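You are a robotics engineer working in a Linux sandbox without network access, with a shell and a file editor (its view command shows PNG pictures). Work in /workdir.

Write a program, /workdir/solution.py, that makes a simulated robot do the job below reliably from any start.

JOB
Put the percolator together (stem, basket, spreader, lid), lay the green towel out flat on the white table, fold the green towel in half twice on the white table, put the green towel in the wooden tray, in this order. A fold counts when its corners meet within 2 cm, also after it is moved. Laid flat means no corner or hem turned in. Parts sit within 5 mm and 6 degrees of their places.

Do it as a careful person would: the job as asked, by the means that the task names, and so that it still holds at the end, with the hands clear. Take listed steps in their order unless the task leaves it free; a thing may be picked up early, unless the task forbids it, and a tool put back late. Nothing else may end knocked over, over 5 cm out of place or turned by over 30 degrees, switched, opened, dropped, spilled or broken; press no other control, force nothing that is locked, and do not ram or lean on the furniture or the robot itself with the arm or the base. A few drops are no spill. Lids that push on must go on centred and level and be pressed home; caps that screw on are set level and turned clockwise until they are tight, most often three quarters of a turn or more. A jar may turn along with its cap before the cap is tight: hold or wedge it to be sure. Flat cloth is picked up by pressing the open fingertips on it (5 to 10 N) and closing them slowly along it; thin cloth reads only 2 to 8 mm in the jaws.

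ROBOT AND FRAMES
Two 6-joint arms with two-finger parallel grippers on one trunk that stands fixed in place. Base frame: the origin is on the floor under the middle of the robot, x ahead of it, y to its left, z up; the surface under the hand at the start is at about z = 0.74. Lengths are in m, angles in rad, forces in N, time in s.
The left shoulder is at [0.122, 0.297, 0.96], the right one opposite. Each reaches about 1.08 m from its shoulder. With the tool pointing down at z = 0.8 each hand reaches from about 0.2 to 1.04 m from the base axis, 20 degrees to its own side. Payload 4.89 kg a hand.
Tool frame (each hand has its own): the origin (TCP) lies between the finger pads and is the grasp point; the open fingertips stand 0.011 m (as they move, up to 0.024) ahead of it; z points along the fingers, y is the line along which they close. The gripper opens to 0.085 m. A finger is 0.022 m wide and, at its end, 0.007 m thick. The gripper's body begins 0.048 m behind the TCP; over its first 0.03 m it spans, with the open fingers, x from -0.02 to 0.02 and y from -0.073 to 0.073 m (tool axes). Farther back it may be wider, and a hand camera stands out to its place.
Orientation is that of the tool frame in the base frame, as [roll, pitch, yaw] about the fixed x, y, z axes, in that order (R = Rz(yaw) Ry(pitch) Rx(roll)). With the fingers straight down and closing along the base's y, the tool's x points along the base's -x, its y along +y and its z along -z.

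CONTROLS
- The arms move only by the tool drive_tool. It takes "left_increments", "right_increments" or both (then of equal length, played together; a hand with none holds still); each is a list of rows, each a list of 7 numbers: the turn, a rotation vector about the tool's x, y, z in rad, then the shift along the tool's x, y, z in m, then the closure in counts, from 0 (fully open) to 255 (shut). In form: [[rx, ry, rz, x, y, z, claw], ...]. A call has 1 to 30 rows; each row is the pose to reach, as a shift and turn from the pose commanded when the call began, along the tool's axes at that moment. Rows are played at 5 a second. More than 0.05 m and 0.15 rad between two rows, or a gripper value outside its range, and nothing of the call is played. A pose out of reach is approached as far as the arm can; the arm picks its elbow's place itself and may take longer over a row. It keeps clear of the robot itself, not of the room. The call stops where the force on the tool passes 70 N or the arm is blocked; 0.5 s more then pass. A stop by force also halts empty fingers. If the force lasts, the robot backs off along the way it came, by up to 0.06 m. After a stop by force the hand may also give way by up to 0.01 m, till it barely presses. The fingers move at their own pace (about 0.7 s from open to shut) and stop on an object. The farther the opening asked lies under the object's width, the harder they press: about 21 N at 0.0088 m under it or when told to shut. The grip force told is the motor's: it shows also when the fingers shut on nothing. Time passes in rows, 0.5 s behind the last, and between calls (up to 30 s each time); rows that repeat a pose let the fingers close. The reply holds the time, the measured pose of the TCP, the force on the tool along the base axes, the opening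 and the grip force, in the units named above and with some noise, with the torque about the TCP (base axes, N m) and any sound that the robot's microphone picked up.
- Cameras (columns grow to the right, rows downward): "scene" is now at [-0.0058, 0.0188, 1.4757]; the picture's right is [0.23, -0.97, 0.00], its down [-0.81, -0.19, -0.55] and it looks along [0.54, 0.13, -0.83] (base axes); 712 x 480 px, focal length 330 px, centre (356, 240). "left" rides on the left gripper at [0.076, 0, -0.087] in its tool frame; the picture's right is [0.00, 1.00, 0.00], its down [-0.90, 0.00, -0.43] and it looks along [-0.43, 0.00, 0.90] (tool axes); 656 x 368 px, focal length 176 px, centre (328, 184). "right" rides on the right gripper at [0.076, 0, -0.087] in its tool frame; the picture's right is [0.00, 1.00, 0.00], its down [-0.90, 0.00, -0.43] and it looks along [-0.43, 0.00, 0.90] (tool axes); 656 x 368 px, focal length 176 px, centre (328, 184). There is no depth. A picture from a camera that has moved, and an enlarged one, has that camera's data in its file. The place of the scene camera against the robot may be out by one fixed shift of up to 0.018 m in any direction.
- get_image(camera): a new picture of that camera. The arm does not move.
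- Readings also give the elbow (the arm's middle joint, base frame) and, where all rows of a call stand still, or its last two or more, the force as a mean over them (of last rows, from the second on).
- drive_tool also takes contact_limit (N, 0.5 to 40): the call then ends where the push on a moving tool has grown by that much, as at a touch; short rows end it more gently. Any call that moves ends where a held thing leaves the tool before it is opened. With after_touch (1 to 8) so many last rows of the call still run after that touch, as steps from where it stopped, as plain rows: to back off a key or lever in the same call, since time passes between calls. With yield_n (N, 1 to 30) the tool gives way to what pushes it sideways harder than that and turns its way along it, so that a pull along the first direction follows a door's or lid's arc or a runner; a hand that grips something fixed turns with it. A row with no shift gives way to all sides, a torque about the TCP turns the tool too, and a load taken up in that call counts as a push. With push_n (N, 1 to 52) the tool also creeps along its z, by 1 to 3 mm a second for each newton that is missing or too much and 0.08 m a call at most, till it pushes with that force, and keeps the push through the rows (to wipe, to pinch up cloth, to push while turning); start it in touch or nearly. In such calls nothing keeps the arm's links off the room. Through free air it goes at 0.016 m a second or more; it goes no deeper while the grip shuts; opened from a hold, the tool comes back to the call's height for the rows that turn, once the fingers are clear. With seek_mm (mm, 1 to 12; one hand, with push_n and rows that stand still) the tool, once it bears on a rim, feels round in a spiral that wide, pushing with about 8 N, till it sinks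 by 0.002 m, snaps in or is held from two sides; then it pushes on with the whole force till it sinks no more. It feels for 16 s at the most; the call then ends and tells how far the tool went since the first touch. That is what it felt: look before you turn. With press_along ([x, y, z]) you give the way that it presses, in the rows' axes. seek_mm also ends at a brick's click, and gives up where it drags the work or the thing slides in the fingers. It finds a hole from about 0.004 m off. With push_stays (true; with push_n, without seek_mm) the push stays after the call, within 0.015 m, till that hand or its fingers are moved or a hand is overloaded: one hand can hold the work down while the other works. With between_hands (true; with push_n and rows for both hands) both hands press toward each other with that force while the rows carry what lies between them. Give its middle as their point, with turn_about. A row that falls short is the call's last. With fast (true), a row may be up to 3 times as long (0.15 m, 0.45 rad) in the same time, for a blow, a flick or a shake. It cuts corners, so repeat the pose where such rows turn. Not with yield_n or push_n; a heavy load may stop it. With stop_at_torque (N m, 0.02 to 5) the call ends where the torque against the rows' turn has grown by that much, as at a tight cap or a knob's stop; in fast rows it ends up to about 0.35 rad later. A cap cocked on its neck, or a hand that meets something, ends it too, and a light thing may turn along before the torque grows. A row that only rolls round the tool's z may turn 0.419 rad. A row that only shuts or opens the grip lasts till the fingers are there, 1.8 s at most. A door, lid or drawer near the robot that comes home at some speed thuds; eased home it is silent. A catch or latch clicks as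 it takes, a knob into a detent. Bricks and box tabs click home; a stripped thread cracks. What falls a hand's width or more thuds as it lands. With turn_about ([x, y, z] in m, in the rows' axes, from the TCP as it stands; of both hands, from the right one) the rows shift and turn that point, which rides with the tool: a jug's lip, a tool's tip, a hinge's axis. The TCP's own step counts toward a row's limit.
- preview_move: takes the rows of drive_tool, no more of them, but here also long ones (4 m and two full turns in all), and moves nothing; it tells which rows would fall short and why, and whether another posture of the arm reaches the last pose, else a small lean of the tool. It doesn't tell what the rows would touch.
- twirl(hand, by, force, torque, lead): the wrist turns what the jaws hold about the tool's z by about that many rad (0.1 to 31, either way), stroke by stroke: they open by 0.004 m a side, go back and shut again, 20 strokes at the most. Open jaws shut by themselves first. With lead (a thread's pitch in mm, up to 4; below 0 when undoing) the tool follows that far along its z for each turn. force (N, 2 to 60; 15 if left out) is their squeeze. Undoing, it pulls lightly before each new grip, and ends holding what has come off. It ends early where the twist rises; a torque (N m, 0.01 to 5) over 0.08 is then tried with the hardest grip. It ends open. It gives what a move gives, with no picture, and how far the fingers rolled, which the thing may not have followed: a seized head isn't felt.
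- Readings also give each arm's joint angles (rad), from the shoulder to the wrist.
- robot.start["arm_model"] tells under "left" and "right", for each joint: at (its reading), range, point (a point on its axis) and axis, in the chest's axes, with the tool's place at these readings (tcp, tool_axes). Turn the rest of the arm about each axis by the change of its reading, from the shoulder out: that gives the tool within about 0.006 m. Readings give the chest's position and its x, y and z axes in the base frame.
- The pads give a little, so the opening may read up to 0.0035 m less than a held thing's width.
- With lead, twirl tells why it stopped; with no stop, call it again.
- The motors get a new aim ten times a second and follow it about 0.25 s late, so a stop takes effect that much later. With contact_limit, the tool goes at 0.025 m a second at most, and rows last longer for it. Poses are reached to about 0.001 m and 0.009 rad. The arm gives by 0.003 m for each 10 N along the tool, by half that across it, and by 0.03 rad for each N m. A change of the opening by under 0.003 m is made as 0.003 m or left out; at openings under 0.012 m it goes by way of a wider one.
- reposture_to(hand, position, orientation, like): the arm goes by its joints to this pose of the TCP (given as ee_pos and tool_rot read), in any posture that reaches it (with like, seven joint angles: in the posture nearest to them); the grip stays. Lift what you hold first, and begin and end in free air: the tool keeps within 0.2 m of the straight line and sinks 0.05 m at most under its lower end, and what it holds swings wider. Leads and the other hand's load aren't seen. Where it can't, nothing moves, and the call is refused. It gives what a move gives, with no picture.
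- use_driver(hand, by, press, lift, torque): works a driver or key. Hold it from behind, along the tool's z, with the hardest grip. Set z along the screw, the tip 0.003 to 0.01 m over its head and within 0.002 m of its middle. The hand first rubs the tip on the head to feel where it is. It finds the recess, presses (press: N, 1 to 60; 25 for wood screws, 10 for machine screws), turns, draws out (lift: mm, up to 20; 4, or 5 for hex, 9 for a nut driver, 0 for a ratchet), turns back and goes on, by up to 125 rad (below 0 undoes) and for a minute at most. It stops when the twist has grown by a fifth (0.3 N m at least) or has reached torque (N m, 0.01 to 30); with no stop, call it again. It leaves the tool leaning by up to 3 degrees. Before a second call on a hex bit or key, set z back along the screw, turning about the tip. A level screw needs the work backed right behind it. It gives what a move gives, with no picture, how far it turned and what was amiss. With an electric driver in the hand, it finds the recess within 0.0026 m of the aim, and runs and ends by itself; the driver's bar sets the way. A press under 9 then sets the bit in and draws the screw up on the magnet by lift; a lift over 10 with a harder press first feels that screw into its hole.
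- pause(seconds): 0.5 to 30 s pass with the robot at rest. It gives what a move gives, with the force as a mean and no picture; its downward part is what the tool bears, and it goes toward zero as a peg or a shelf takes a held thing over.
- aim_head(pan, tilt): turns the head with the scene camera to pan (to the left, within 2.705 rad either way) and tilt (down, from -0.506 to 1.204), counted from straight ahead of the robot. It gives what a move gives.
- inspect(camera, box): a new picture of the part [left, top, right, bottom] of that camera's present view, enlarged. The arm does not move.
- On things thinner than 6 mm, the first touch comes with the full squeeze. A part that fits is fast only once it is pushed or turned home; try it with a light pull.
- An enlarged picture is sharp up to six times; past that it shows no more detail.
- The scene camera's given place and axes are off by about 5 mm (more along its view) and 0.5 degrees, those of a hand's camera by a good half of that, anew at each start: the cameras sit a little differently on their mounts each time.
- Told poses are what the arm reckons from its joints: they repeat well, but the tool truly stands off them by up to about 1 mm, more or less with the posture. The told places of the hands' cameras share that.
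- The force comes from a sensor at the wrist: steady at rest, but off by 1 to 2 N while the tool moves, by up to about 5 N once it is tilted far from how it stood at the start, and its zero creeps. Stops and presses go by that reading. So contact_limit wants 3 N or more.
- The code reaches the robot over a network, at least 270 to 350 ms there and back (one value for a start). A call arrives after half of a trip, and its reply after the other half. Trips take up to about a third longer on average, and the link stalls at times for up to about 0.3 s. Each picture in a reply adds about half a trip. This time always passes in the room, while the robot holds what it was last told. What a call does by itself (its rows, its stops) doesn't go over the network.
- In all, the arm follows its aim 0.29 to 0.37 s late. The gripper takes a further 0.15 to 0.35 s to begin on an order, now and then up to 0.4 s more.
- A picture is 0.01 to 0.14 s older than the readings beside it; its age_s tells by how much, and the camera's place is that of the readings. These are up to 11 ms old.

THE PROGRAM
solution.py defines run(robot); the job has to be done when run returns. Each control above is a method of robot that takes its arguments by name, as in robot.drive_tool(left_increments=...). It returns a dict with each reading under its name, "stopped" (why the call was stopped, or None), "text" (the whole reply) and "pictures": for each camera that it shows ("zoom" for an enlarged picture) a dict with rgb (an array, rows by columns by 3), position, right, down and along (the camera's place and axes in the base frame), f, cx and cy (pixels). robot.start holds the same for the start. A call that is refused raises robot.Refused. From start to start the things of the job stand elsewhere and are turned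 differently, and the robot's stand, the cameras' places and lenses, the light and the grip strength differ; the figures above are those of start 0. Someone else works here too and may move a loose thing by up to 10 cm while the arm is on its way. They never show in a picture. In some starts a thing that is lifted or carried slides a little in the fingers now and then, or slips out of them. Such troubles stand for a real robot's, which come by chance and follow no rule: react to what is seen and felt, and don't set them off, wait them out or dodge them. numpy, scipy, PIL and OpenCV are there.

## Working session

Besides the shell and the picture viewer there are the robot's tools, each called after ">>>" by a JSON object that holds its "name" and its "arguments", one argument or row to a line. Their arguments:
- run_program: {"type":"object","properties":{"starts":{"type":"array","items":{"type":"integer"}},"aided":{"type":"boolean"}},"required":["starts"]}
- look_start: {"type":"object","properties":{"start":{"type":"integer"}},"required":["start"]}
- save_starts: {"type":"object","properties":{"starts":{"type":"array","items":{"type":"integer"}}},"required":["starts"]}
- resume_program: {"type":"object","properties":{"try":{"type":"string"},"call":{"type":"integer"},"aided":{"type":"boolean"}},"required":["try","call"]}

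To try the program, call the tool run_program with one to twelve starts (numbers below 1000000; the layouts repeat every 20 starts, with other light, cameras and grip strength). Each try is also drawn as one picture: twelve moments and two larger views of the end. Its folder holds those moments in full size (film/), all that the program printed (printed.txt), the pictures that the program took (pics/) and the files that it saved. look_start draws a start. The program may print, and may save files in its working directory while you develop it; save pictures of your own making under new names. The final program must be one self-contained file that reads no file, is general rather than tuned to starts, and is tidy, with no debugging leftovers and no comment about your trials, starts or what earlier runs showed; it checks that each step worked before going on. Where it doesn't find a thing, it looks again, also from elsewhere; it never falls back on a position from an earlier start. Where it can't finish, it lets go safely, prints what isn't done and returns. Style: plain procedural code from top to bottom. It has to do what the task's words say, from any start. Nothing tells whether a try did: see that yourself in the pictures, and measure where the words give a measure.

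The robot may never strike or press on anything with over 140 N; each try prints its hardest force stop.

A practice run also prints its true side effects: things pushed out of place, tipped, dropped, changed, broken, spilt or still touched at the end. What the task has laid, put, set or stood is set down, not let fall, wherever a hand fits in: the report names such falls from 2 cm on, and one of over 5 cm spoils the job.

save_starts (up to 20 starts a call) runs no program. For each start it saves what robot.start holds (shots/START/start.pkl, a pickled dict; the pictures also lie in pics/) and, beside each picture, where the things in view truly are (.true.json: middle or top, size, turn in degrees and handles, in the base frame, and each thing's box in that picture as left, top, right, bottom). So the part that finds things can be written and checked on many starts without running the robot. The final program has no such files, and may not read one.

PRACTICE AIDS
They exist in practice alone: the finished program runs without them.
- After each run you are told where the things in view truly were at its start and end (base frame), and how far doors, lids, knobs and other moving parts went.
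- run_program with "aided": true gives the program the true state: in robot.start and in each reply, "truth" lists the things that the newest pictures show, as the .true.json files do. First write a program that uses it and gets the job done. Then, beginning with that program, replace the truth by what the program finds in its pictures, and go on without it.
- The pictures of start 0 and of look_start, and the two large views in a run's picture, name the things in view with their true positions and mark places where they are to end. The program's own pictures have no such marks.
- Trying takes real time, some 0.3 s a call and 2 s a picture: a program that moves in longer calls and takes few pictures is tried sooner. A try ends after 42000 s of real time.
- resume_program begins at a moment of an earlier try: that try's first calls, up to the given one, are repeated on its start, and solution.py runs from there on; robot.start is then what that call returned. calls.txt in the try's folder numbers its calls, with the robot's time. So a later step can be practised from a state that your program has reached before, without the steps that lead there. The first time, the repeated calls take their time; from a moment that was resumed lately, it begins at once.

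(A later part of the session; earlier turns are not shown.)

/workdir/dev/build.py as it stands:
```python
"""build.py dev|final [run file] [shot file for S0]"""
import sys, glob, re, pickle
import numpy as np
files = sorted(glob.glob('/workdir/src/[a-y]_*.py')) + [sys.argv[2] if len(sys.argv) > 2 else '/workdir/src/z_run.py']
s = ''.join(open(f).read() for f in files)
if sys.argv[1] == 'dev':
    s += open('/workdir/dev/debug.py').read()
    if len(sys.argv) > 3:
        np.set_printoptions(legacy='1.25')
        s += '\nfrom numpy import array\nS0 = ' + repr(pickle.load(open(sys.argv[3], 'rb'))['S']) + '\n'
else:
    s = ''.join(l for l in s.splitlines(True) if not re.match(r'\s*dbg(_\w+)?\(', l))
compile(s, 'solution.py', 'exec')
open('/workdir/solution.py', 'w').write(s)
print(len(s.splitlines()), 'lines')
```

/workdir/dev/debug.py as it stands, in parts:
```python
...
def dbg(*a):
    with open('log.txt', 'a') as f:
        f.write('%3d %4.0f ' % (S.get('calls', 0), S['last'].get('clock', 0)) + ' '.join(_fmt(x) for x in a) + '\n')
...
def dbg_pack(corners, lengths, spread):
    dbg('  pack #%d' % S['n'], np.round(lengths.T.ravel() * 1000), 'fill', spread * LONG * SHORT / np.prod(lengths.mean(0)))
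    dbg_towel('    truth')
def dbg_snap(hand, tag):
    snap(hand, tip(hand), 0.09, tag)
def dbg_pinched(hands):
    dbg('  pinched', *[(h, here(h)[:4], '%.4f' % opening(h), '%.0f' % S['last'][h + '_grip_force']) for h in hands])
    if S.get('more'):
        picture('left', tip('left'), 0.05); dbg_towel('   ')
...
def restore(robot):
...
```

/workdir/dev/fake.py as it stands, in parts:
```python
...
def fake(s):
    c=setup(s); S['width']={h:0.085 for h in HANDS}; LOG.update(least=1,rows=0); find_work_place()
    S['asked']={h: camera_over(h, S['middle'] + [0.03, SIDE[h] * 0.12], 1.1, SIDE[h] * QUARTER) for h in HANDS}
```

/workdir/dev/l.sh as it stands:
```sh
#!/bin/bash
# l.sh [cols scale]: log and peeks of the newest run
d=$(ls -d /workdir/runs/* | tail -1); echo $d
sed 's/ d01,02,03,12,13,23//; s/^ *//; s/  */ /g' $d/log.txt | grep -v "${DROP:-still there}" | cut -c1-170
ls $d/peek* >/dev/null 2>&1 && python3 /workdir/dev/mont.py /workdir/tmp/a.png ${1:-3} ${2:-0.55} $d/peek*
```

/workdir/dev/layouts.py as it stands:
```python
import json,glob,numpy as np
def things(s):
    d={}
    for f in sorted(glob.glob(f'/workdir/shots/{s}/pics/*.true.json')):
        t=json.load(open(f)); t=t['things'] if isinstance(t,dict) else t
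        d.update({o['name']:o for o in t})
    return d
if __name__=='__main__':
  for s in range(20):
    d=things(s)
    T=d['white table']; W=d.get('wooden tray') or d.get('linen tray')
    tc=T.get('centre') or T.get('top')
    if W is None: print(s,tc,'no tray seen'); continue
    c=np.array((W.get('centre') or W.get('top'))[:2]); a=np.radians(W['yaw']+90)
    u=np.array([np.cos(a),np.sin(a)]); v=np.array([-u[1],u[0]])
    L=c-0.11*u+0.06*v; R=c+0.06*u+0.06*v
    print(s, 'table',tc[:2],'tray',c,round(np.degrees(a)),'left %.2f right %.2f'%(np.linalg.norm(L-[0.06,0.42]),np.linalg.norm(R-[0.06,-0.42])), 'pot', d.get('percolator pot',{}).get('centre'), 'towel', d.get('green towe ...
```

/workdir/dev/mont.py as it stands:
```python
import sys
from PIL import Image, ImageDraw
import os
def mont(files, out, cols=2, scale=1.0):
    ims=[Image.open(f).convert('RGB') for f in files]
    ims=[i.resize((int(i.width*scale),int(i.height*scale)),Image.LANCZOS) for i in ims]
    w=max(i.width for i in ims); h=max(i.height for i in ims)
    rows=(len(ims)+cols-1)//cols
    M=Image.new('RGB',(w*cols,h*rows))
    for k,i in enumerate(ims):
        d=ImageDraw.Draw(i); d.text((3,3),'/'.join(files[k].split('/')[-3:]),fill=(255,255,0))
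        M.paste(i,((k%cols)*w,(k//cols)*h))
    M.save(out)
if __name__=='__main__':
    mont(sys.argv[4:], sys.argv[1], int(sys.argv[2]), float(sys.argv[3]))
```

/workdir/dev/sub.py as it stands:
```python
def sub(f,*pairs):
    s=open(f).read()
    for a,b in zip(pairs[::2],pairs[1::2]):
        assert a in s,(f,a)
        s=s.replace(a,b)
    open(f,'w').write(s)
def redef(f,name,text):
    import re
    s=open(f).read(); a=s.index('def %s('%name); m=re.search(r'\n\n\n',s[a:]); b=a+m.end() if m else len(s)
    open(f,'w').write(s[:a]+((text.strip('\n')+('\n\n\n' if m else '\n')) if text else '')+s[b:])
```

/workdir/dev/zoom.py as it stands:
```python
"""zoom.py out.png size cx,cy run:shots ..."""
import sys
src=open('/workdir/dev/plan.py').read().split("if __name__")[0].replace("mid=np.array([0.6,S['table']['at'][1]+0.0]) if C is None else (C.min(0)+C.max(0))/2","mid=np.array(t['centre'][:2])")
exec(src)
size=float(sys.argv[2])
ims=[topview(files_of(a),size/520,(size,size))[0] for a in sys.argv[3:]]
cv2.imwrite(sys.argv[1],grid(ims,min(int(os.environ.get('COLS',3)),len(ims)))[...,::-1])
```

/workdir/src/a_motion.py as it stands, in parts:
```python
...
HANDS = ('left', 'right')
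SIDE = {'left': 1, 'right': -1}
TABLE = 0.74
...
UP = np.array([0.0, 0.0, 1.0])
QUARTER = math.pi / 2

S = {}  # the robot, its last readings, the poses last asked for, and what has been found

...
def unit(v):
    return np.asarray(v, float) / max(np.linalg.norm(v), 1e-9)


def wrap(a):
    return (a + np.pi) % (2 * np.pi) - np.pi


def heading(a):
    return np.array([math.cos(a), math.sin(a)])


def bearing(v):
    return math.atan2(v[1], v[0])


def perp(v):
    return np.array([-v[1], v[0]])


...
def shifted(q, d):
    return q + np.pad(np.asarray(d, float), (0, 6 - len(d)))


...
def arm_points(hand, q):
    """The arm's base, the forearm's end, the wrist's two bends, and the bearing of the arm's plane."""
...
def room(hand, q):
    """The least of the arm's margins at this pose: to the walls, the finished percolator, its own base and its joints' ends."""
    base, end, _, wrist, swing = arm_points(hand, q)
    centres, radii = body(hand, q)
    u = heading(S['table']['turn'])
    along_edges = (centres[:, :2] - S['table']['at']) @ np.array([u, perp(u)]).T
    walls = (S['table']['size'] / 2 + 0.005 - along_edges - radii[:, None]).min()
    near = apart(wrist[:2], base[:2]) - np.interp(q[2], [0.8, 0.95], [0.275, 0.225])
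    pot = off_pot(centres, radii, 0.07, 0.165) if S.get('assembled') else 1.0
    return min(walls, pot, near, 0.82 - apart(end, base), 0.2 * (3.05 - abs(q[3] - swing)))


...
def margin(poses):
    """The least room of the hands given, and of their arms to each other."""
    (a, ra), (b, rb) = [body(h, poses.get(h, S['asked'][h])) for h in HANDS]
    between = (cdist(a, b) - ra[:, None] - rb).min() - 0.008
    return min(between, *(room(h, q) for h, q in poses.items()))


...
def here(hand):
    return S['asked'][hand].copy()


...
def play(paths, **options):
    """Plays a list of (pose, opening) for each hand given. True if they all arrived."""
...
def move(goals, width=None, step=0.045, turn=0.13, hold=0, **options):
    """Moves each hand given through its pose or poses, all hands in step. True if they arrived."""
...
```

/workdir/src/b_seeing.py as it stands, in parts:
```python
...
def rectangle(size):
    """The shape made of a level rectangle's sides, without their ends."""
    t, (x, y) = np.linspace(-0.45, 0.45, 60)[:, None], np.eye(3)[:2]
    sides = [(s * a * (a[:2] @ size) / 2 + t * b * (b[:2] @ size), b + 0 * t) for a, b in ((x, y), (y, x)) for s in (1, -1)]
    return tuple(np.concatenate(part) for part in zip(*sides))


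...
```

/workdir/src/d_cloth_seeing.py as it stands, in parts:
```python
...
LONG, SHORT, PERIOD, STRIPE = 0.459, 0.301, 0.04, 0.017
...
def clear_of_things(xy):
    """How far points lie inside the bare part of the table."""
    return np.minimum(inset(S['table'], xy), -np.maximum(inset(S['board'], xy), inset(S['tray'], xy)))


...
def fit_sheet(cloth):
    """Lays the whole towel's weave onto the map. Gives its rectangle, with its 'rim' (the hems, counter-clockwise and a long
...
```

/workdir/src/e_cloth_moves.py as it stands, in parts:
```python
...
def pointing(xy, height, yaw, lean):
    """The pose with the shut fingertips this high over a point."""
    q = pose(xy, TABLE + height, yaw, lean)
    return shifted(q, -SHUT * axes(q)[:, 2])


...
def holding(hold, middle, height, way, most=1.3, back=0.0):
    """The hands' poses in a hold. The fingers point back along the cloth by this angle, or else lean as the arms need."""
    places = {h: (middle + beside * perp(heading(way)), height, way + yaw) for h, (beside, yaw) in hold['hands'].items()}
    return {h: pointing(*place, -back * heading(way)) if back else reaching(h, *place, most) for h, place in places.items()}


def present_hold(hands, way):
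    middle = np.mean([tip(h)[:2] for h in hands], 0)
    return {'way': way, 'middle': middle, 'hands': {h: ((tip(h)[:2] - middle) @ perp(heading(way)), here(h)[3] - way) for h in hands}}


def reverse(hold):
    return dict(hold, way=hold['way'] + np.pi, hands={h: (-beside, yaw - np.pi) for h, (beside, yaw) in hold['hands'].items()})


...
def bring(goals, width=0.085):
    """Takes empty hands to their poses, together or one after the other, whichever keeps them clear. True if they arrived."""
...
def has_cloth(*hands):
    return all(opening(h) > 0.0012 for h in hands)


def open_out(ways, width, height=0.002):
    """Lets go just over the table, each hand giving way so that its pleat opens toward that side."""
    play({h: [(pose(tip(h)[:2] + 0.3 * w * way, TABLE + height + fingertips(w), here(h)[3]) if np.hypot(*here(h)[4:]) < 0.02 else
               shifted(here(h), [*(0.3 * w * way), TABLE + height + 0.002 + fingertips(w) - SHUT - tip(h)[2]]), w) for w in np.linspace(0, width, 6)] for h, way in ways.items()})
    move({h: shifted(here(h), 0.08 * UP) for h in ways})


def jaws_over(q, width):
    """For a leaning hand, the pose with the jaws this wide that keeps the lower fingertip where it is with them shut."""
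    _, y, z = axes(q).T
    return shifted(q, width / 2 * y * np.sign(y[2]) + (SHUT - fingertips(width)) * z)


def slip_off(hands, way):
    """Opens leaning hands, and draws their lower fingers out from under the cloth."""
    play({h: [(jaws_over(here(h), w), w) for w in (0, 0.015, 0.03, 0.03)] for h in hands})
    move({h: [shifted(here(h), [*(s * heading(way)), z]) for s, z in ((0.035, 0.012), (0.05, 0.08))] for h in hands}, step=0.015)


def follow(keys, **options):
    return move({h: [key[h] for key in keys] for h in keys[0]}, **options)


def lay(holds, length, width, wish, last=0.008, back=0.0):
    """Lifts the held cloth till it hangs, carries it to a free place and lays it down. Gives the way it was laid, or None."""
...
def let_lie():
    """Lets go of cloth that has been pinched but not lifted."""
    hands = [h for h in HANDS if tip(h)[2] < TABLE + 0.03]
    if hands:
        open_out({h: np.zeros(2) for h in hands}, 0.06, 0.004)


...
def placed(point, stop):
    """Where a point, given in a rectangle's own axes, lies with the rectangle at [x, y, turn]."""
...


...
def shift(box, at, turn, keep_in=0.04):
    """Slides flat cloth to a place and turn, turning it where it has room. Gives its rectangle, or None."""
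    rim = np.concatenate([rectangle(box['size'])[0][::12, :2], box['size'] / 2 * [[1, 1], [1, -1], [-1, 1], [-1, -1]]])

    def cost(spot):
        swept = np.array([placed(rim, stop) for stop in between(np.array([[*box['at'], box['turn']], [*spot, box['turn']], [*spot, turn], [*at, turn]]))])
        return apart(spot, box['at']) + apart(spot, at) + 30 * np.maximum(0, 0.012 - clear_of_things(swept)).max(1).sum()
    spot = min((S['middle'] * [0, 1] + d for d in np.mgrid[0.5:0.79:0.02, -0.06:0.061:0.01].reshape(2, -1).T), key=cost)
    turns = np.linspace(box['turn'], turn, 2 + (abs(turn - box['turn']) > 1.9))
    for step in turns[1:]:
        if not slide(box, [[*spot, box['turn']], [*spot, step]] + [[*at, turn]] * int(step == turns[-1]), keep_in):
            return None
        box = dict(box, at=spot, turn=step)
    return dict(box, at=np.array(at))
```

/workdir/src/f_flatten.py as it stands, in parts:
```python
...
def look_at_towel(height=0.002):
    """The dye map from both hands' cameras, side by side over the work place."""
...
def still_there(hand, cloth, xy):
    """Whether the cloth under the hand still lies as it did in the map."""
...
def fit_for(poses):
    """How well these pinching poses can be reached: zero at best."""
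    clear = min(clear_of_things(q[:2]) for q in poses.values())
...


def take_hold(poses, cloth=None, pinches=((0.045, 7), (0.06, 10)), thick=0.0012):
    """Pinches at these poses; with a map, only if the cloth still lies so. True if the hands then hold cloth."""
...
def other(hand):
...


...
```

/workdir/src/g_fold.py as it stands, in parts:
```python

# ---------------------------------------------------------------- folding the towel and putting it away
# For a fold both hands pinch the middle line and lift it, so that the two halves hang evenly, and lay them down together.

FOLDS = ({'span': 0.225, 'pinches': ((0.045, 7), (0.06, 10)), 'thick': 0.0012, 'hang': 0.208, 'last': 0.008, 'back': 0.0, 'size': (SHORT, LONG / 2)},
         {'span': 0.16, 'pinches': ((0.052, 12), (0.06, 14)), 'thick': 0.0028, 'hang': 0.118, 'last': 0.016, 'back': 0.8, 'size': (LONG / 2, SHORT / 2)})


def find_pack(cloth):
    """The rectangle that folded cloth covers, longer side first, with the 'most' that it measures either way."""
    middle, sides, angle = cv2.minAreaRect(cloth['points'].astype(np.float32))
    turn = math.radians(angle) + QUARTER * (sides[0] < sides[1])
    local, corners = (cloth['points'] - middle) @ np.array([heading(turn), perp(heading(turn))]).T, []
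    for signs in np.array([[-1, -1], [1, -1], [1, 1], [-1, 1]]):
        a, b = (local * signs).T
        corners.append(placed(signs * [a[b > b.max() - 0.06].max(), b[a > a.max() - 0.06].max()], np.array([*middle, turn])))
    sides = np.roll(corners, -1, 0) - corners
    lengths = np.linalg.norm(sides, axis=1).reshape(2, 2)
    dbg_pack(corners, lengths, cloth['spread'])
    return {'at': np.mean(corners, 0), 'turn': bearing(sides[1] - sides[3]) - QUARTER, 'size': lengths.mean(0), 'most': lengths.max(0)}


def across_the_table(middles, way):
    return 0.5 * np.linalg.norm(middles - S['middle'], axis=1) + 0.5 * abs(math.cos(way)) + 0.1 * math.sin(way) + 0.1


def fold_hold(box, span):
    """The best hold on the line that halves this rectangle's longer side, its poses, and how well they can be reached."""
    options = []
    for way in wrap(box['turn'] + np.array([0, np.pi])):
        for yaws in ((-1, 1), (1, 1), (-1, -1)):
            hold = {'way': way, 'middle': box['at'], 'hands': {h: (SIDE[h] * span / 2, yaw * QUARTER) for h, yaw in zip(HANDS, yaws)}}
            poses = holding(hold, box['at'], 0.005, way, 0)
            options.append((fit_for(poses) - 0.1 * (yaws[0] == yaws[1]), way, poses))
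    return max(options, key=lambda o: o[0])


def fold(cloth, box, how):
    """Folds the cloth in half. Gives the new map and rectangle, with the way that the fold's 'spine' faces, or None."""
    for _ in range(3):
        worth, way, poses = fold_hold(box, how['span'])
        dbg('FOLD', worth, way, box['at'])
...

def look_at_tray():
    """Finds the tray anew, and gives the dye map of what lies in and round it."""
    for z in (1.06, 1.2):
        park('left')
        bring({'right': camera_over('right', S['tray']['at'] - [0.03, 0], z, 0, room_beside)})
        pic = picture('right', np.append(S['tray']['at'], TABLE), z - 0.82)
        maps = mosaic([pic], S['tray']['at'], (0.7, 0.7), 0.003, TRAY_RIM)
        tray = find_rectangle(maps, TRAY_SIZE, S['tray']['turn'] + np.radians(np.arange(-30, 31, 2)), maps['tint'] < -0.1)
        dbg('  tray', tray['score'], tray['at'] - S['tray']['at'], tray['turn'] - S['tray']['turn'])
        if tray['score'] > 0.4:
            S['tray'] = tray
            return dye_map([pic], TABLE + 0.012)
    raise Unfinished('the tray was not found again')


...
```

```bash
cd /workdir; dev/l.sh 4 0.6
```

```text
/workdir/runs/069_start31
3 377 slide -0.100 [0.551 0.041 0. ] (0.620 0.041 0.000) hands [0.6217 0.1117 0.7653 0. ] [ 0.4803 -0.0297 0.7653 0. ]
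10 391 start [[767,149,743],[763,149,741],[466,149,741],[475,151,741]] open 0.510 top 0.753 (4 301 292 297 288 9)
14 403 stopped: stopped in row 6 (right hand): the force on the tool changed by as much as was asked; the commanded pose now lies on the row's line, as far along as t 0.0
18 409 peek01 before [[767,149,744],[763,149,741],[466,149,741],[475,151,741]] open 0.470 top 0.829 (5 301 292 297 288 9)
19 411 margin 0.004 (0.600 -2.200 -1.300) (-1.300 1.100 0.600)
20 411 peek02 in [[767,149,744],[763,149,741],[466,149,741],[475,151,741]] open 0.460 top 0.829 (5 301 292 297 288 9)
22 414 peek03 at [[769,147,744],[765,148,741],[471,161,741],[481,162,741]] open 0.490 top 0.804 (5 298 288 294 284 10)
24 417 peek04 at [[769,147,744],[765,148,741],[472,160,746],[481,162,744]] open 0.500 top 0.773 (5 297 288 293 284 9)
26 419 peek05 at [[769,147,744],[765,148,741],[476,160,756],[484,162,752]] open 0.500 top 0.769 (5 293 285 289 281 9)
27 422 pinched (left [ 0.4757 0.128 0.7641 -1.5742] 0.0023 26) (right [ 0.4858 -0.0685 0.7819 3.1382] 0.0021 26)
28 422 peek06 shut [[769,147,744],[765,148,741],[473,159,755],[481,162,749]] open 0.490 top 0.769 (5 296 288 292 284 10)
28 422 (0.042 0.116 0.133 0.139 0.081)
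30 426 peek07 top [[769,147,744],[765,148,741],[611,159,886],[614,162,876]] open 0.280 top 0.887 (5 212 204 211 203 10)
32 431 peek08 down [[779,146,745],[776,147,741],[751,159,777],[747,161,766]] open 0.260 top 0.777 (5 44 41 45 40 11)
35 436 peek09 off [[779,146,743],[776,147,741],[772,158,750],[769,160,749]] open 0.260 top 0.759 (3 15 18 14 16 3)
38 441 peek10 end [[779,146,744],[776,147,741],[771,158,751],[769,159,749]] open 0.260 top 0.756 (4 16 17 15 16 3)
38 441 real time 198
```

View /workdir/tmp/a.png

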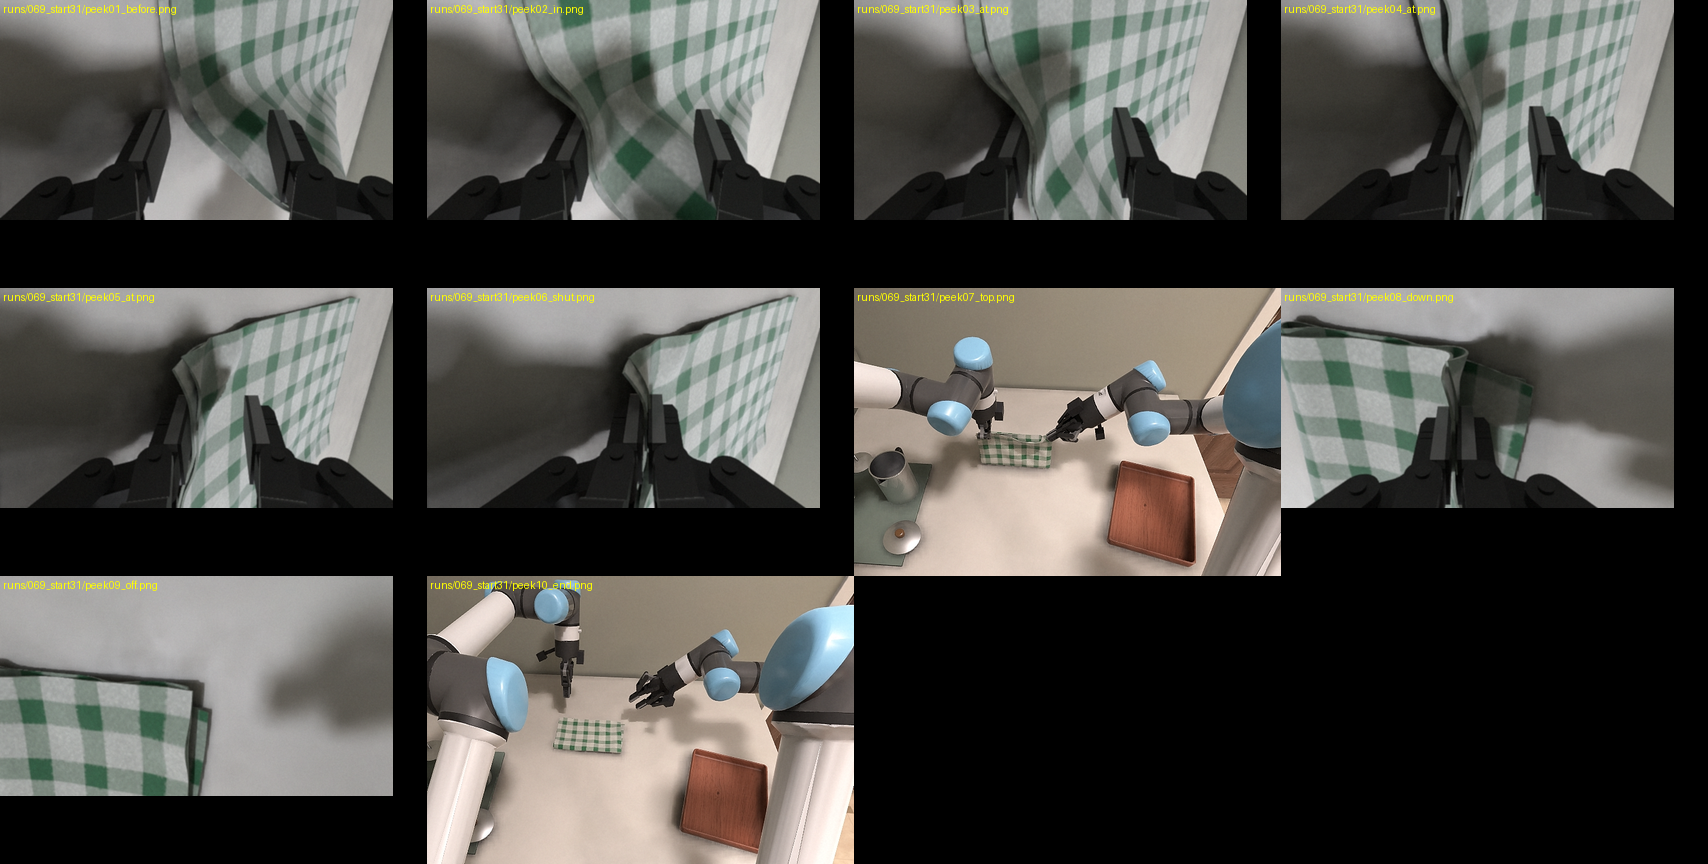

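```bash
cd /workdir; cat dev/env.py; python3 dev/layouts.py | cut -c1-150; cat dev/fake.py | head -70
```

```text
import sys, glob; sys.path.insert(0, '/workdir/dev')
for _f in sorted(glob.glob('/workdir/src/[a-y]_*.py')): exec(compile(open(_f).read(), _f, 'exec'))
def run(r): pass
exec(open('/workdir/dev/debug.py').read())
def dbg(*a): print(*[_fmt(x) for x in a])
from util import save
def shot(f, use=True):
    d = pickle.load(open(f, 'rb')); p = d['pic']
    for k in ('position', 'right', 'down', 'along'): p[k] = np.array(p[k])
    if use: S.update(d.get('S', {})); S['truth'] = d.get('truth', {})
    return p
def overlay(pic, shape, place, size=300):
    uv=project(pic, place[:3]+shape[0]@axes_at(place).T); c=(uv.min(0)+uv.max(0))/2; R=(uv.max(0)-uv.min(0)).max()*0.65; s=size/(2*R)
    M=np.array([[s,0,size/2-s*(c[0]-0.5)],[0,s,size/2-s*(c[1]-0.5)]])
    im=cv2.warpAffine(pic['rgb'],M,(size,size),flags=cv2.INTER_CUBIC)
    for q in (uv-c)*s+size/2: cv2.circle(im,(int(round(q[0]*8)),int(round(q[1]*8))),6,(255,0,0),-1,cv2.LINE_AA,3)
    return im
0 table [0.675, 0.145] tray [ 0.554 -0.25 ] 17 left 0.74 right 0.59 pot [0.546, 0.485, 0.814] towel [0.541, 0.255, 0.757]
1 table [0.675, -0.005] tray [ 0.532 -0.443] 0 left 0.88 right 0.53 pot [0.546, 0.335, 0.814] towel [0.541, 0.105, 0.757]
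2 table [0.675, 0.095] tray [ 0.498 -0.316] 6 left 0.76 right 0.52 pot [0.546, 0.435, 0.814] towel [0.541, 0.205, 0.757]
3 table [0.775, 0.195] tray [ 0.643 -0.222] -26 left 0.74 right 0.70 pot [0.646, 0.535, 0.814] towel [0.641, 0.305, 0.757]
4 table [0.775, 0.045] tray [ 0.597 -0.373] 11 left 0.86 right 0.60 pot [0.646, 0.385, 0.814] towel [0.641, 0.155, 0.757]
5 table [0.725, 0.095] tray [ 0.601 -0.329] 8 left 0.82 right 0.61 pot [0.596, 0.435, 0.814] towel [0.591, 0.205, 0.757]
6 table [0.725, 0.145] tray [ 0.528 -0.253] -25 left 0.69 right 0.58 pot [0.595, 0.485, 0.814] towel [0.591, 0.255, 0.757]
7 table [0.675, 0.145] tray [ 0.503 -0.29 ] 7 left 0.74 right 0.53 pot [0.546, 0.485, 0.814] towel [0.541, 0.255, 0.757]
8 table [0.825, 0.195] tray [ 0.609 -0.187] 11 left 0.71 right 0.67 pot [0.696, 0.535, 0.814] towel [0.691, 0.305, 0.757]
9 table [0.775, 0.045] tray [ 0.638 -0.388] -1 left 0.88 right 0.65 pot [0.646, 0.385, 0.814] towel [0.641, 0.155, 0.757]
10 table [0.775, 0.095] tray [ 0.68  -0.302] -24 left 0.83 right 0.71 pot [0.646, 0.435, 0.814] towel [0.641, 0.205, 0.757]
11 table [0.625, 0.045] tray [ 0.472 -0.373] -15 left 0.78 right 0.49 pot [0.496, 0.385, 0.814] towel [0.491, 0.155, 0.757]
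12 table [0.675, 0.045] tray [ 0.484 -0.352] -7 left 0.77 right 0.51 pot [0.545, 0.385, 0.814] towel [0.541, 0.155, 0.757]
13 table [0.725, 0.145] tray [ 0.586 -0.297] 12 left 0.79 right 0.60 pot [0.595, 0.485, 0.814] towel [0.591, 0.255, 0.757]
14 table [0.725, -0.005] tray [ 0.588 -0.411] 13 left 0.90 right 0.58 pot [0.596, 0.335, 0.814] towel [0.591, 0.105, 0.757]
15 table [0.725, 0.045] tray [ 0.596 -0.358] 26 left 0.87 right 0.58 pot [0.596, 0.385, 0.814] towel [0.591, 0.155, 0.757]
16 table [0.725, 0.095] tray [ 0.625 -0.33 ] -11 left 0.82 right 0.65 pot [0.596, 0.435, 0.814] towel [0.591, 0.205, 0.757]
17 table [0.725, 0.095] tray [ 0.61  -0.348] 21 left 0.86 right 0.60 pot [0.596, 0.435, 0.814] towel [0.591, 0.205, 0.757]
18 table [0.725, -0.005] tray [ 0.627 -0.396] 15 left 0.90 right 0.62 pot [0.596, 0.335, 0.814] towel [0.591, 0.105, 0.757]
19 table [0.725, -0.005] tray [ 0.577 -0.395] -12 left 0.85 right 0.59 pot [0.596, 0.335, 0.814] towel [0.591, 0.105, 0.757]
"""a robot that just goes where it is told, for planning tests"""
exec(open('/workdir/dev/test_plan.py').read().split("if __name__")[0])
LOG={'least':1,'rows':0}
def play(paths, **o):
    n=max(len(p) for p in paths.values()); LOG['rows']+=n
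    for i in range(n):
        for h,p in paths.items(): S['asked'][h]=p[min(i,len(p)-1)][0].copy(); S['width'][h]=p[min(i,len(p)-1)][1]
        m=margin(dict(S['asked']))
        if m<LOG['least']: LOG['least']=m; LOG['at']=({h:S['asked'][h].round(2) for h in HANDS},[f.name for f in traceback.extract_stack()[-5:-2]])
    return True
def dbg_scene(t): pass
def fake(s):
    c=setup(s); S['width']={h:0.085 for h in HANDS}; LOG.update(least=1,rows=0); find_work_place()
    S['asked']={h: camera_over(h, S['middle'] + [0.03, SIDE[h] * 0.12], 1.1, SIDE[h] * QUARTER) for h in HANDS}
```

```bash
cd /workdir; sed -n '1,/if __name/p' dev/test_plan.py; python3 - <<'EOF'
exec(open('/workdir/dev/sub.py').read())
sub('/workdir/src/a_motion.py',
'''    """The least of the arm's margins at this pose: to the walls, the finished percolator, its own base and its joints' ends."""''',
'''    """The least of the arm's margins at this pose: to the walls, the table, the finished percolator, the chest, its own base and its joints' ends."""''',
'''    return min(walls, pot, near, 0.82''',
'''    table = min(bend[2], wrist[2]) - TABLE - 0.08
    chest = (np.hypot(np.maximum(centres[24:, 0] - 0.15, 0), np.maximum(np.abs(centres[24:, 1]) - 0.17, 0)) - radii[24:]).min()
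    return min(walls, table, pot, chest, near, 0.82''')
EOF
cat > dev/test_turn.py <<'EOF'
exec(open('/workdir/dev/fake.py').read())
L,W=0.297,0.224
def keys_for(at, way, sg, back=0.38, lean=0.82):
    u=heading(way); v=sg*perp(u)
    near=at-L/2*u+W/2*v
    A=lambda s,d,z,l: pointing(near-s*v+d*u,z,way-sg*QUARTER,l*u)
    B=lambda s,d,z,t: pointing(near-(W-0.018-s)*v+d*u,z,way-sg*np.pi*t,0.8*v)
    return [(jaws_over(A(0.13,-0.008,0.0075,lean),0.05),B(-0.01,0.013,0.01,0)),(A(0.022,0.023,0.0075,lean),B(0,0.013,0.02,0)),
            (A(0.022,L/4,0.06,lean*0.75-back*0.25),B(0,L/4,0.06,0.25)),
            (A(0.022,L/2,0.127,(lean-back)/2),B(0,L/2,0.134,0.5)),(A(0.022,L-0.018,0.015,-back),B(0,L-0.013,0.015,1)),
            (A(0.022,L+0.02,0.03,-back),B(-0.04,L-0.013,0.03,1))]
def best_for(hA, way, sg):
    hB=other(hA); best=(-9,)
    for x in np.arange(0.42,0.74,0.03):
      for dy in np.arange(-0.12,0.121,0.03):
        at=np.array([x,S['middle'][1]+dy])
        rim=placed(np.concatenate([rectangle((L,W))[0][::12,:2],np.array([L,W])/2*[[1,1],[1,-1],[-1,1],[-1,-1]]]),np.array([*at,way]))
        c=clear_of_things(rim).min()
        if c<0.015: continue
        K=keys_for(at,way,sg)
        if min(clear_of_things(K[0][0][:2]-0.04*heading(way)) if 0 else 1,1)<0: continue
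        def br(h,qs,offs):
            o=min(offs,key=lambda o: max(abs(q[3]+o-arm_points(h,q)[4]) for q in (qs[0],qs[-1])))
            qs=[shifted(q,[0,0,0,o]) for q in qs]
            m=1
            for q in qs[::-1]:
                m=min(m,room(h,q))
                if m<best[0]: break
            return m,qs
        ma,qa=br(hA,[k[0] for k in K],2*np.pi*np.arange(-1,2))
        if ma<best[0]: continue
        mb,qb=br(hB,[k[1] for k in K],np.pi*np.arange(-3,4))
        if mb<best[0]: continue
        m=min(ma,mb,*[margin({hA:a,hB:b}) for a,b in zip(qa[1:],qb[1:])])
        best=max(best,(m,x,dy))
    return best
if __name__=='__main__':
  for s in (8,11,18,3):
    fake(s); S['assembled']=True; print('layout',s,S['middle'])
    for hA in HANDS:
      for sg in (1,-1):
        out=[]
        for d in range(-180,180,30):
            b=best_for(hA,np.radians(d),sg)
            if b[0]>-0.02: out.append('%d: %.3f (%.2f %.2f)'%(d,*b))
        print('  A',hA,'sg',sg,' | '.join(out))
EOF
time python3 dev/test_turn.py
```

```text
exec(open('/workdir/dev/env.py').read())
from layouts import things
def setup(s):
    T={o['name']:o for o in things(s)} if not isinstance(things(s),dict) else things(s)
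    c=np.array(T['white table']['top'][:2]); tr=T['linen tray']
    S.update(table=dict(at=c,turn=0,size=np.array(TABLE_SIZE)), board=dict(at=c+[-0.2,0.4],turn=0,size=np.array(BOARD_SIZE)), tray=dict(at=np.array(tr['top'][:2]),turn=math.radians(tr['yaw']+90),size=np.array(TRAY_SIZE)), pot=np.array([*(c+[-0.14,0.34]),0.749,0,0,0]), assembled=True)
    S['asked']={h:pose((0.35,0.5*SIDE[h]),1.1) for h in HANDS}
    return c
if __name__=='__main__':Traceback (most recent call last):
  File "/workdir/dev/test_turn.py", line 39, in <module>
    fake(s); S['assembled']=True; print('layout',s,S['middle'])
    ~~~~^^^
  File "<string>", line 14, in fake
  File "/workdir/src/b_seeing.py", line 36, in camera_over
    return within_reach(hand, pose(np.asarray(xy) + 0.076 * heading(yaw), z, yaw), free)
  File "/workdir/src/a_motion.py", line 148, in within_reach
    q_best = max((shifted(q, r * heading(a)) for a in np.arange(8 if r else 1) * np.pi / 4), key=lambda p: free(hand, p))
  File "/workdir/src/a_motion.py", line 148, in <lambda>
    q_best = max((shifted(q, r * heading(a)) for a in np.arange(8 if r else 1) * np.pi / 4), key=lambda p: free(hand, p))
                                                                                                           ~~~~^^^^^^^^^
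  File "/workdir/src/a_motion.py", line 124, in room
    table = min(bend[2], wrist[2]) - TABLE - 0.08
                ^^^^
NameError: name 'bend' is not defined. Did you mean: 'end'?

real	0m1.450s
user	0m0.912s
sys	0m0.221s
```

```bash
cd /workdir; sed -i 's/    base, end, _, wrist, swing = arm_points(hand, q)/    base, end, bend, wrist, swing = arm_points(hand, q)/' src/a_motion.py; time python3 dev/test_turn.py
```

```text
layout 8 [0.675 0.211]
  A left sg 1 -60: 0.010 (0.63 -0.06) | -30: 0.013 (0.63 -0.03) | 0: 0.036 (0.66 -0.03) | 30: 0.014 (0.63 -0.09)
  A left sg -1 -180: 0.004 (0.60 0.06) | -150: 0.019 (0.63 -0.09)
  A right sg 1 120: -0.019 (0.63 -0.06)
  A right sg -1 -30: -0.010 (0.69 -0.09) | 0: -0.005 (0.60 -0.12)
layout 11 [0.55   0.0472]
  A left sg 1 -30: 0.007 (0.57 -0.03) | 0: 0.022 (0.66 0.06) | 30: 0.049 (0.63 -0.06) | 60: 0.024 (0.54 -0.12) | 90: 0.021 (0.42 -0.06)
  A left sg -1 -180: 0.020 (0.54 0.06) | -150: 0.042 (0.60 0.03) | -120: 0.019 (0.54 -0.06) | -90: -0.014 (0.42 -0.09) | 150: -0.015 (0.48 -0.03)
  A right sg 1 -180: -0.006 (0.54 -0.12) | 90: 0.001 (0.42 -0.09) | 120: 0.027 (0.51 -0.09) | 150: 0.025 (0.60 -0.09)
  A right sg -1 -90: -0.007 (0.42 -0.09) | -60: 0.016 (0.51 -0.03) | -30: 0.026 (0.63 -0.06) | 0: -0.005 (0.60 -0.09) | 60: 0.008 (0.57 -0.12) | 90: -0.017 (0.54 0.00)
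layout 18 [0.575  0.0107]
  A left sg 1 -30: 0.010 (0.54 0.03) | 0: 0.017 (0.63 0.09) | 30: 0.050 (0.63 -0.03) | 60: 0.026 (0.54 -0.09) | 90: 0.008 (0.45 -0.03)
  A left sg -1 -180: 0.016 (0.54 0.09) | -150: 0.036 (0.57 -0.06) | -120: -0.005 (0.57 -0.09) | -90: -0.004 (0.45 0.03)
  A right sg 1 -150: -0.008 (0.54 -0.12) | 90: -0.003 (0.45 -0.03) | 120: 0.010 (0.51 -0.09) | 150: -0.011 (0.60 -0.09)
  A right sg -1 -90: 0.003 (0.45 0.00) | -60: 0.006 (0.51 -0.06) | -30: -0.000 (0.66 -0.06) | 0: 0.005 (0.66 -0.12) | 30: -0.010 (0.54 -0.09) | 60: 0.008 (0.57 -0.09)
layout 3 [0.625  0.2074]
  A left sg 1 -60: 0.006 (0.60 -0.06) | -30: 0.014 (0.63 -0.03) | 0: 0.036 (0.66 -0.03) | 30: 0.013 (0.60 -0.09)
  A left sg -1 -180: 0.024 (0.54 -0.09) | -150: 0.033 (0.60 -0.09) | 120: -0.007 (0.60 -0.03) | 150: 0.036 (0.57 0.06)
  A right sg 1 90: -0.002 (0.51 -0.06) | 120: 0.004 (0.60 -0.06) | 150: -0.001 (0.60 -0.12)
  A right sg -1 -60: -0.018 (0.57 -0.06) | -30: 0.023 (0.66 -0.12) | 0: -0.001 (0.57 -0.06)
real	0m55.598s
user	0m40.997s
sys	0m0.308s
```

```bash
cd /workdir; cp src/g_fold.py dev/g_fold_old.py; python3 - <<'EOF'
s=open('/workdir/src/g_fold.py').read()
tail=s[s.index('def look_at_tray'):]
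head='''

# ---------------------------------------------------------------- folding the towel
# A pack is the rectangle that the folded towel covers. Its spine is the newest fold, and runs along its longer side.

HALVED, QUARTERED = np.array([0.297, 0.224]), np.array([0.224, 0.148])


def find_pack(cloth, facing):
    """The pack whose spine faces about this way. Its 'corners' run counter-clockwise, the spine's ends first; 'most' is the most that it measures."""
    middle, sides, angle = cv2.minAreaRect(cloth['points'].astype(np.float32))
    turn = facing + QUARTER + wrap(2 * (math.radians(angle) + QUARTER * (sides[0] > sides[1]) - facing)) / 2
    local, corners = (cloth['points'] - middle) @ np.array([heading(turn), perp(heading(turn))]).T, []
    for signs in CORNERS:
        a, b = (local * signs).T
        corners.append(placed(signs * [a[b > b.max() - 0.06].max(), b[a > a.max() - 0.06].max()], np.array([*middle, turn])))
    sides = np.roll(corners, -1, 0) - corners
    lengths = np.linalg.norm(sides, axis=1).reshape(2, 2)
    dbg_pack(corners, lengths, cloth['spread'])
    return {'at': np.mean(corners, 0), 'turn': bearing(sides[0] - sides[2]), 'size': lengths.mean(0), 'most': lengths.max(0), 'corners': np.array(corners), 'cloth': cloth}


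def look_at_pack(facing, layers):
    return find_pack(look_at_towel(0.002 * layers), facing)


def is_folded(pack, size):
    """Whether the layers lie on each other: then they cover a rectangle of this size, and no more."""
    return np.all(pack['most'] < size + [0.014, 0.012]) and np.all(pack['size'] > size - 0.02) and pack['cloth']['spread'] * LONG * SHORT > 0.8 * np.prod(pack['size'])


def middle_hold(sheet):
    """The best poses for pinching both ends of the flat towel's middle line: how well they can be reached, the hold's way, and the poses."""
    options, ends = [], sheet['rim'][::2, 10]
    for way in wrap(sheet['turn'] + np.array([0, np.pi])):
        for yaws in ((-1, 1), (1, 1), (-1, -1)):
            hold = {'hands': {h: (SIDE[h] * 0.1125, yaw * QUARTER) for h, yaw in zip(HANDS, yaws)}}
            poses = holding(hold, ends.mean(0), 0.005, way, 0)
            options.append((fit_for(poses) - 0.1 * (yaws[0] == yaws[1]), way, poses))
    return max(options, key=lambda o: o[0])


def first_fold(cloth, sheet):
    """Lifts the towel by its middle line, so that its halves hang evenly, and lays them down together. Gives the pack, or None."""
    for _ in range(3):
        worth, way, poses = middle_hold(sheet)
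        dbg('FOLD', worth, way, sheet['at'])
        if worth < -0.25:
            shift(sheet, S['middle'], sheet['turn'] - wrap(2 * sheet['turn']) / 2)
        elif take_hold(poses, cloth, ((0.034, 9), (0.04, 12))):
            break
        let_lie()
        cloth = look_at_towel()
        sheet = fit_sheet(cloth)
    else:
        return None
    hold, spot = present_hold(HANDS, way), turning_spot()
    way = lay([hold, reverse(hold)], 0.213, SHORT, lambda middles, way: np.linalg.norm(middles - spot[:2], axis=1) + 0.3 * abs(wrap(way + QUARTER - spot[2])))
    if way is None:
        return None
    open_out({h: heading(way) for h in HANDS}, 0.03)
    pack = look_at_pack(way, 2)
    return pack if is_folded(pack, HALVED) else None


def spine_closing(q, width):
    """The poses and openings by which a leaning hand scoops up a spine."""
    return [(shifted(jaws_over(q, w), -0.7 * w * unit(q[4:])), w) for w in (*np.arange(width, 0.0149, -0.007), 0, 0)]


def take_spine(hand, q, width):
    """Feels for the table in front of a spine, and scoops the spine up. True if it is held."""
    closing = spine_closing(q, width)
    before = closing[0][0]
    move({hand: shifted(before, 0.008 * UP)}, width=width, step=0.03)
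    move({hand: shifted(before, -0.004 * UP)}, step=0.002, contact_limit=3)
    dbg('  touched', here(hand)[2] - before[2], S['last'][hand + '_force'])
    play({hand: [(shifted(q, (here(hand)[2] - before[2] + 0.001) * UP), w) for q, w in closing]})
    dbg_pinched([hand])
    return has_cloth(hand)


def turning_over(corners):
    """The poses of the second fold. The right hand takes the spine's near end and raises the near edge. The left one gets its lower
    finger under both layers there, and runs along the edge to the corner. Then both turn the near half over onto the far one."""
    near_end, far_end, far, near = corners
    u, v, far_v = unit(far + far_end - near - near_end), unit(near - near_end), unit(far - far_end)
    way = bearing(u)
    grip = pointing(near_end + 0.013 * u + 0.018 * v, 0.006, way + np.pi, 0.8 * perp(u))
    along = [({'left': jaws_over(pointing(near - s * v + deep * u, 0.0075, way - QUARTER, 0.82 * u), w), 'right': shifted(grip, [*(give * v + inward * u), z])}, w)
             for s, deep, w, give, inward, z in ((0.13, -0.008, 0.05, 0, 0, 0.002), (0.13, -0.008, 0.05, 0.033, 0.015, 0.079), (0.13, 0.025, 0.05, 0.031, 0.015, 0.079),
                                                 (0.1, 0.023, 0.04, 0.004, 0.006, 0.054), (0.06, 0.023, 0.03, -0.005, 0.001, 0.024), (0.022, 0.023, 0.025, -0.006, 0.001, 0.018),
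                                                 (0.022, 0.023, 0.0, -0.006, 0.001, 0.018))]
    ends = {'left': far - 0.024 * u - 0.022 * far_v, 'right': far_end - 0.013 * u + 0.012 * far_v}
    over = [{'left': pointing(ends['left'] - to_go * u, height, way - QUARTER, (0.82 - 1.2 * t) * u),
             'right': pointing(ends['right'] - 1.08 * to_go * u, 1.07 * height, way + np.pi * (1 - t), 0.8 * perp(u))}
            for t, to_go, height in ((0.2, 0.2, 0.064), (0.42, 0.142, 0.12), (0.55, 0.11, 0.13), (0.75, 0.06, 0.088), (0.92, 0.02, 0.043), (1, 0.002, 0.015))]
    return grip, along, over


def room_to_turn_over(corners):
    grip, along, over = turning_over(corners)
    off = {h: shifted(q, [*(-0.04 * unit(q[4:])), 0.015]) for h, q in over[-1].items()}
    return min(room('right', spine_closing(grip, 0.036)[0][0]), room('left', along[0][0]['left']), *(margin(key) for key in (along[-1][0], over[2], off)))


def turning_spot():
    """The place and turn of the halved towel that leave the arms most room for the second fold."""
    def worth(spot):
        corners = placed(CORNERS * HALVED / 2, spot)
        clear = clear_of_things(np.linspace(corners, np.roll(corners, 1, 0), 8)).min()
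        return min(clear - 0.01, room_to_turn_over(corners) if clear > 0.02 else 0)
    return max(np.mgrid[0.58:0.71:0.02, -0.06:0.07:0.02, 0:0.6:np.pi / 12].reshape(3, -1).T + [0, S['middle'][1], 0], key=worth)


def second_fold(pack):
    """Turns the near half of the halved towel over onto the far one. Gives the new pack, or None."""
    for _ in range(4):
        grip, along, over = turning_over(pack['corners'])
        dbg('TURN OVER', room_to_turn_over(pack['corners']), pack['at'], pack['turn'])
        if room_to_turn_over(pack['corners']) < 0.012 or clear_of_things(pack['corners']).min() < 0.02:
            spot = turning_spot()
            shift(pack, spot[:2], pack['turn'] + wrap(spot[2] - pack['turn']), 0.03)
        elif (bring({'left': shifted(along[0][0]['left'], [0, 0.05, 0.06]), 'right': shifted(spine_closing(grip, 0.036)[0][0], 0.09 * UP)})
              and still_there('right', pack['cloth'], pack['corners'][0])):
            if take_spine('right', grip, 0.036):
                break
            slip_off('right')
        pack = look_at_pack(pack['turn'] - QUARTER, 2)
        if not is_folded(pack, HALVED):
            return None
    else:
        return None
    steps = [({h: here(h) for h in HANDS}, 0.05)] + along
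    paths = {h: [(a[h] + t * (b[h] - a[h]), (wa + t * (wb - wa)) * (h == 'left')) for (a, wa), (b, wb) in zip(steps, steps[1:]) for t in (0.25, 0.5, 0.75, 1)] for h in HANDS}
    if not (play(paths) and move(along[-1][0], hold=1) and has_cloth(*HANDS)):
        return None
    dbg_pinched(HANDS)
    dbg_snap('left', 'shut')
    if not (follow(over, step=0.02, hold=1) and has_cloth(*HANDS)):
        return None
    dbg_snap('left', 'down')
    for h in HANDS:
        slip_off(h)
    pack = look_at_pack(pack['turn'] + np.pi, 4)
    return pack if is_folded(pack, QUARTERED) else None


# ---------------------------------------------------------------- putting the towel in the tray

'''
open('/workdir/src/g_fold.py','w').write(head+tail)
exec(open('/workdir/dev/sub.py').read())
redef('/workdir/src/e_cloth_moves.py','slip_off','''
def slip_off(hand):
    """Opens a leaning hand, and draws its lower finger out from under the cloth."""
    play({hand: [(jaws_over(here(hand), w), w) for w in (0, 0.015, 0.03, 0.03)]})
    move({hand: [shifted(here(hand), [*(-s * unit(here(hand)[4:])), z]) for s, z in ((0.035, 0.012), (0.05, 0.08))]}, step=0.015)
''')
sub('/workdir/src/e_cloth_moves.py',"box['size'] / 2 * [[1, 1], [1, -1], [-1, 1], [-1, -1]]","box['size'] / 2 * CORNERS")
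sub('/workdir/src/a_motion.py',"QUARTER = math.pi / 2\n","QUARTER = math.pi / 2\nCORNERS = np.array([[-1, -1], [1, -1], [1, 1], [-1, 1]])\n")
EOF
cat > dev/r3.py <<'EOF'


def run(robot):
    restore(robot)
    pack = look_at_pack(-QUARTER, 2)
    dbg(turning_spot())
    dbg('RESULT', bool(second_fold(pack)))
EOF
python3 dev/build.py dev dev/r3.py runs/047_start31/shot027.pkl
cat > dev/t.py <<'EOF'
exec(open('/workdir/dev/fake.py').read())
for s in range(20):
    fake(s); t=time.time(); p=turning_spot(); c=placed(CORNERS*HALVED/2,p); print(s,p-[0,S['middle'][1],0],'%.3f %.3f'%(room_to_turn_over(c),clear_of_things(c).min()),'%.1f'%(time.time()-t))
EOF
python3 dev/t.py
```

```text
1687 lines
0 [ 0.64 -0.02  0.  ] 0.037 0.156 0.7
1 [0.58 0.06 0.  ] -0.008 0.128 1.2
2 [0.64 0.06 0.  ] 0.037 0.107 1.2
3 [ 0.64 -0.06  0.  ] 0.037 0.099 0.9
4 [0.62 0.06 0.  ] 0.023 0.105 1.0
5 [0.64 0.06 0.  ] 0.037 0.111 1.2
6 [ 0.64 -0.02  0.  ] 0.037 0.132 0.8
7 [0.64 0.02 0.  ] 0.037 0.158 1.7
8 [ 0.64 -0.06  0.  ] 0.037 0.075 1.7
9 [0.62 0.06 0.  ] 0.015 0.106 2.4
10 [0.64 0.04 0.  ] 0.037 0.102 1.0
11 [0.62 0.06 0.  ] 0.025 0.101 1.0
12 [0.62 0.06 0.  ] 0.026 0.099 1.0
13 [0.64 0.02 0.  ] 0.037 0.156 1.1
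14 [0.6  0.06 0.  ] 0.006 0.097 1.1
15 [0.62 0.06 0.  ] 0.031 0.084 0.9
16 [0.64 0.06 0.  ] 0.037 0.108 1.3
17 [0.64 0.06 0.  ] 0.037 0.108 1.0
18 [0.6  0.06 0.  ] 0.011 0.087 1.2
19 [0.6  0.06 0.  ] 0.010 0.090 0.7
```

>>> {"name": "resume_program", "arguments": {
  "try": "063_start31",
  "call": 169,
  "aided": true
}}

```text
start 31: the program ran to its end; ended at 457 s after 34 calls; force stops 0; side effects: none; picture: runs/070_start31/film.png
truly, at the start (base frame, m): pump stem middle [0.588, 0.564, 0.811], turned 146.0 degrees; coffee basket middle [0.442, 0.565, 0.769], turned -5.0 degrees; spreader disc middle [0.322, 0.584, 0.755], turned 170.0 degrees; percolator lid middle [0.329, 0.338, 0.767], turned 93.0 degrees; green towel middle [0.491, 0.155, 0.757], its own corners [[0.467, 0.282, 0.741], [0.403, 0.184, 0.741], [0.571, 0.094, 0.741], [0.537, 0.273, 0.741]], 31% lying open; white table top [0.625, 0.045, 0.74], turned -90.0 degrees; linen tray top [0.472, -0.373, 0.745], turned -104.0 degrees; percolator pot middle [0.495, 0.385, 0.814], turned -90.0 degrees; draining board middle [0.425, 0.445, 0.744], turned -90.0 degrees
truly, at the end (base frame, m): pump stem middle [0.588, 0.564, 0.811], turned 146.0 degrees; coffee basket middle [0.442, 0.565, 0.769], turned -5.0 degrees; spreader disc middle [0.322, 0.584, 0.755], turned 170.0 degrees; percolator lid middle [0.329, 0.338, 0.767], turned 93.0 degrees; green towel middle [0.695, 0.11, 0.744], its own corners [[0.765, 0.217, 0.743], [0.763, 0.218, 0.741], [0.767, 0.219, 0.75], [0.766, 0.22, 0.749]], 26% lying open; white table top [0.625, 0.045, 0.74], turned -90.0 degrees; linen tray top [0.472, -0.373, 0.745], turned -104.0 degrees; percolator pot middle [0.495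, 0.385, 0.814], turned -90.0 degrees; wooden tray middle [0.472, -0.373, 0.754], turned -104.0 degrees; draining board middle [0.425, 0.445, 0.744], turned -90.0 degrees
```

```bash
cd /workdir; dev/l.sh 4 0.6
```

```text
/workdir/runs/070_start31
7 386 pack #2 [292. 296. 226. 224.] fill 0.980
7 386 truth [[699,149,744],[695,149,741],[398,148,741],[407,150,741]] open 0.510 top 0.753 (5 301 292 297 288 9)
7 386 [0.62 0.1087 0. ]
7 386 TURN OVER -0.027 [0.5505 0.041 ] -0.003
7 386 slide -0.100 [ 0.5505 0.041 -0.0034] (0.620 0.109 -0.003) (0.620 0.109 0.000) (0.620 0.109 0.000) hands [ 0.6215 0.1115 0.7653 -0.0017] [ 0.4795 -0.0295 0.7653 -0.0
16 406 pack #4 [292. 296. 226. 222.] fill 0.975
16 406 truth [[767,215,743],[763,216,741],[465,214,741],[475,216,741]] open 0.510 top 0.753 (4 302 292 298 288 10)
16 406 TURN OVER 0.028 [0.6185 0.1075] -0.009
21 421 stopped: stopped in row 6 (right hand): the force on the tool changed by as much as was asked; the commanded pose now lies on the row's line, as far along as t 0.0
21 421 touched -0.002 (-1.400 1.900 1.100)
22 424 pinched (right [ 0.4849 -0.0019 0.7617 3.1324] 0.0023 26)
24 432 pinched (left [ 0.4761 0.198 0.7641 -1.58 ] 0.0027 24) (right [ 0.4859 -0.0079 0.7809 3.1324] 0.0021 26)
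25 432 peek01 shut [[764,218,743],[761,218,741],[473,218,766],[479,222,763]] open 0.500 top 0.770 (3 291 285 289 282 7)
27 439 peek02 down [[766,217,744],[763,218,741],[751,216,780],[749,220,772]] open 0.260 top 0.780 (4 39 32 40 34 9)
34 455 pack #9 [226. 226. 148. 146.] fill 0.972
34 455 truth [[765,217,743],[763,218,741],[767,219,750],[766,220,749]] open 0.260 top 0.753 (3 7 6 9 8 1)
34 455 RESULT True
34 455 real time 179
```

```bash
cd /workdir; python3 dev/zoom.py tmp/b.png 0.34 070_31:3+4 070_31:8+9
```

```text
(no output)
```

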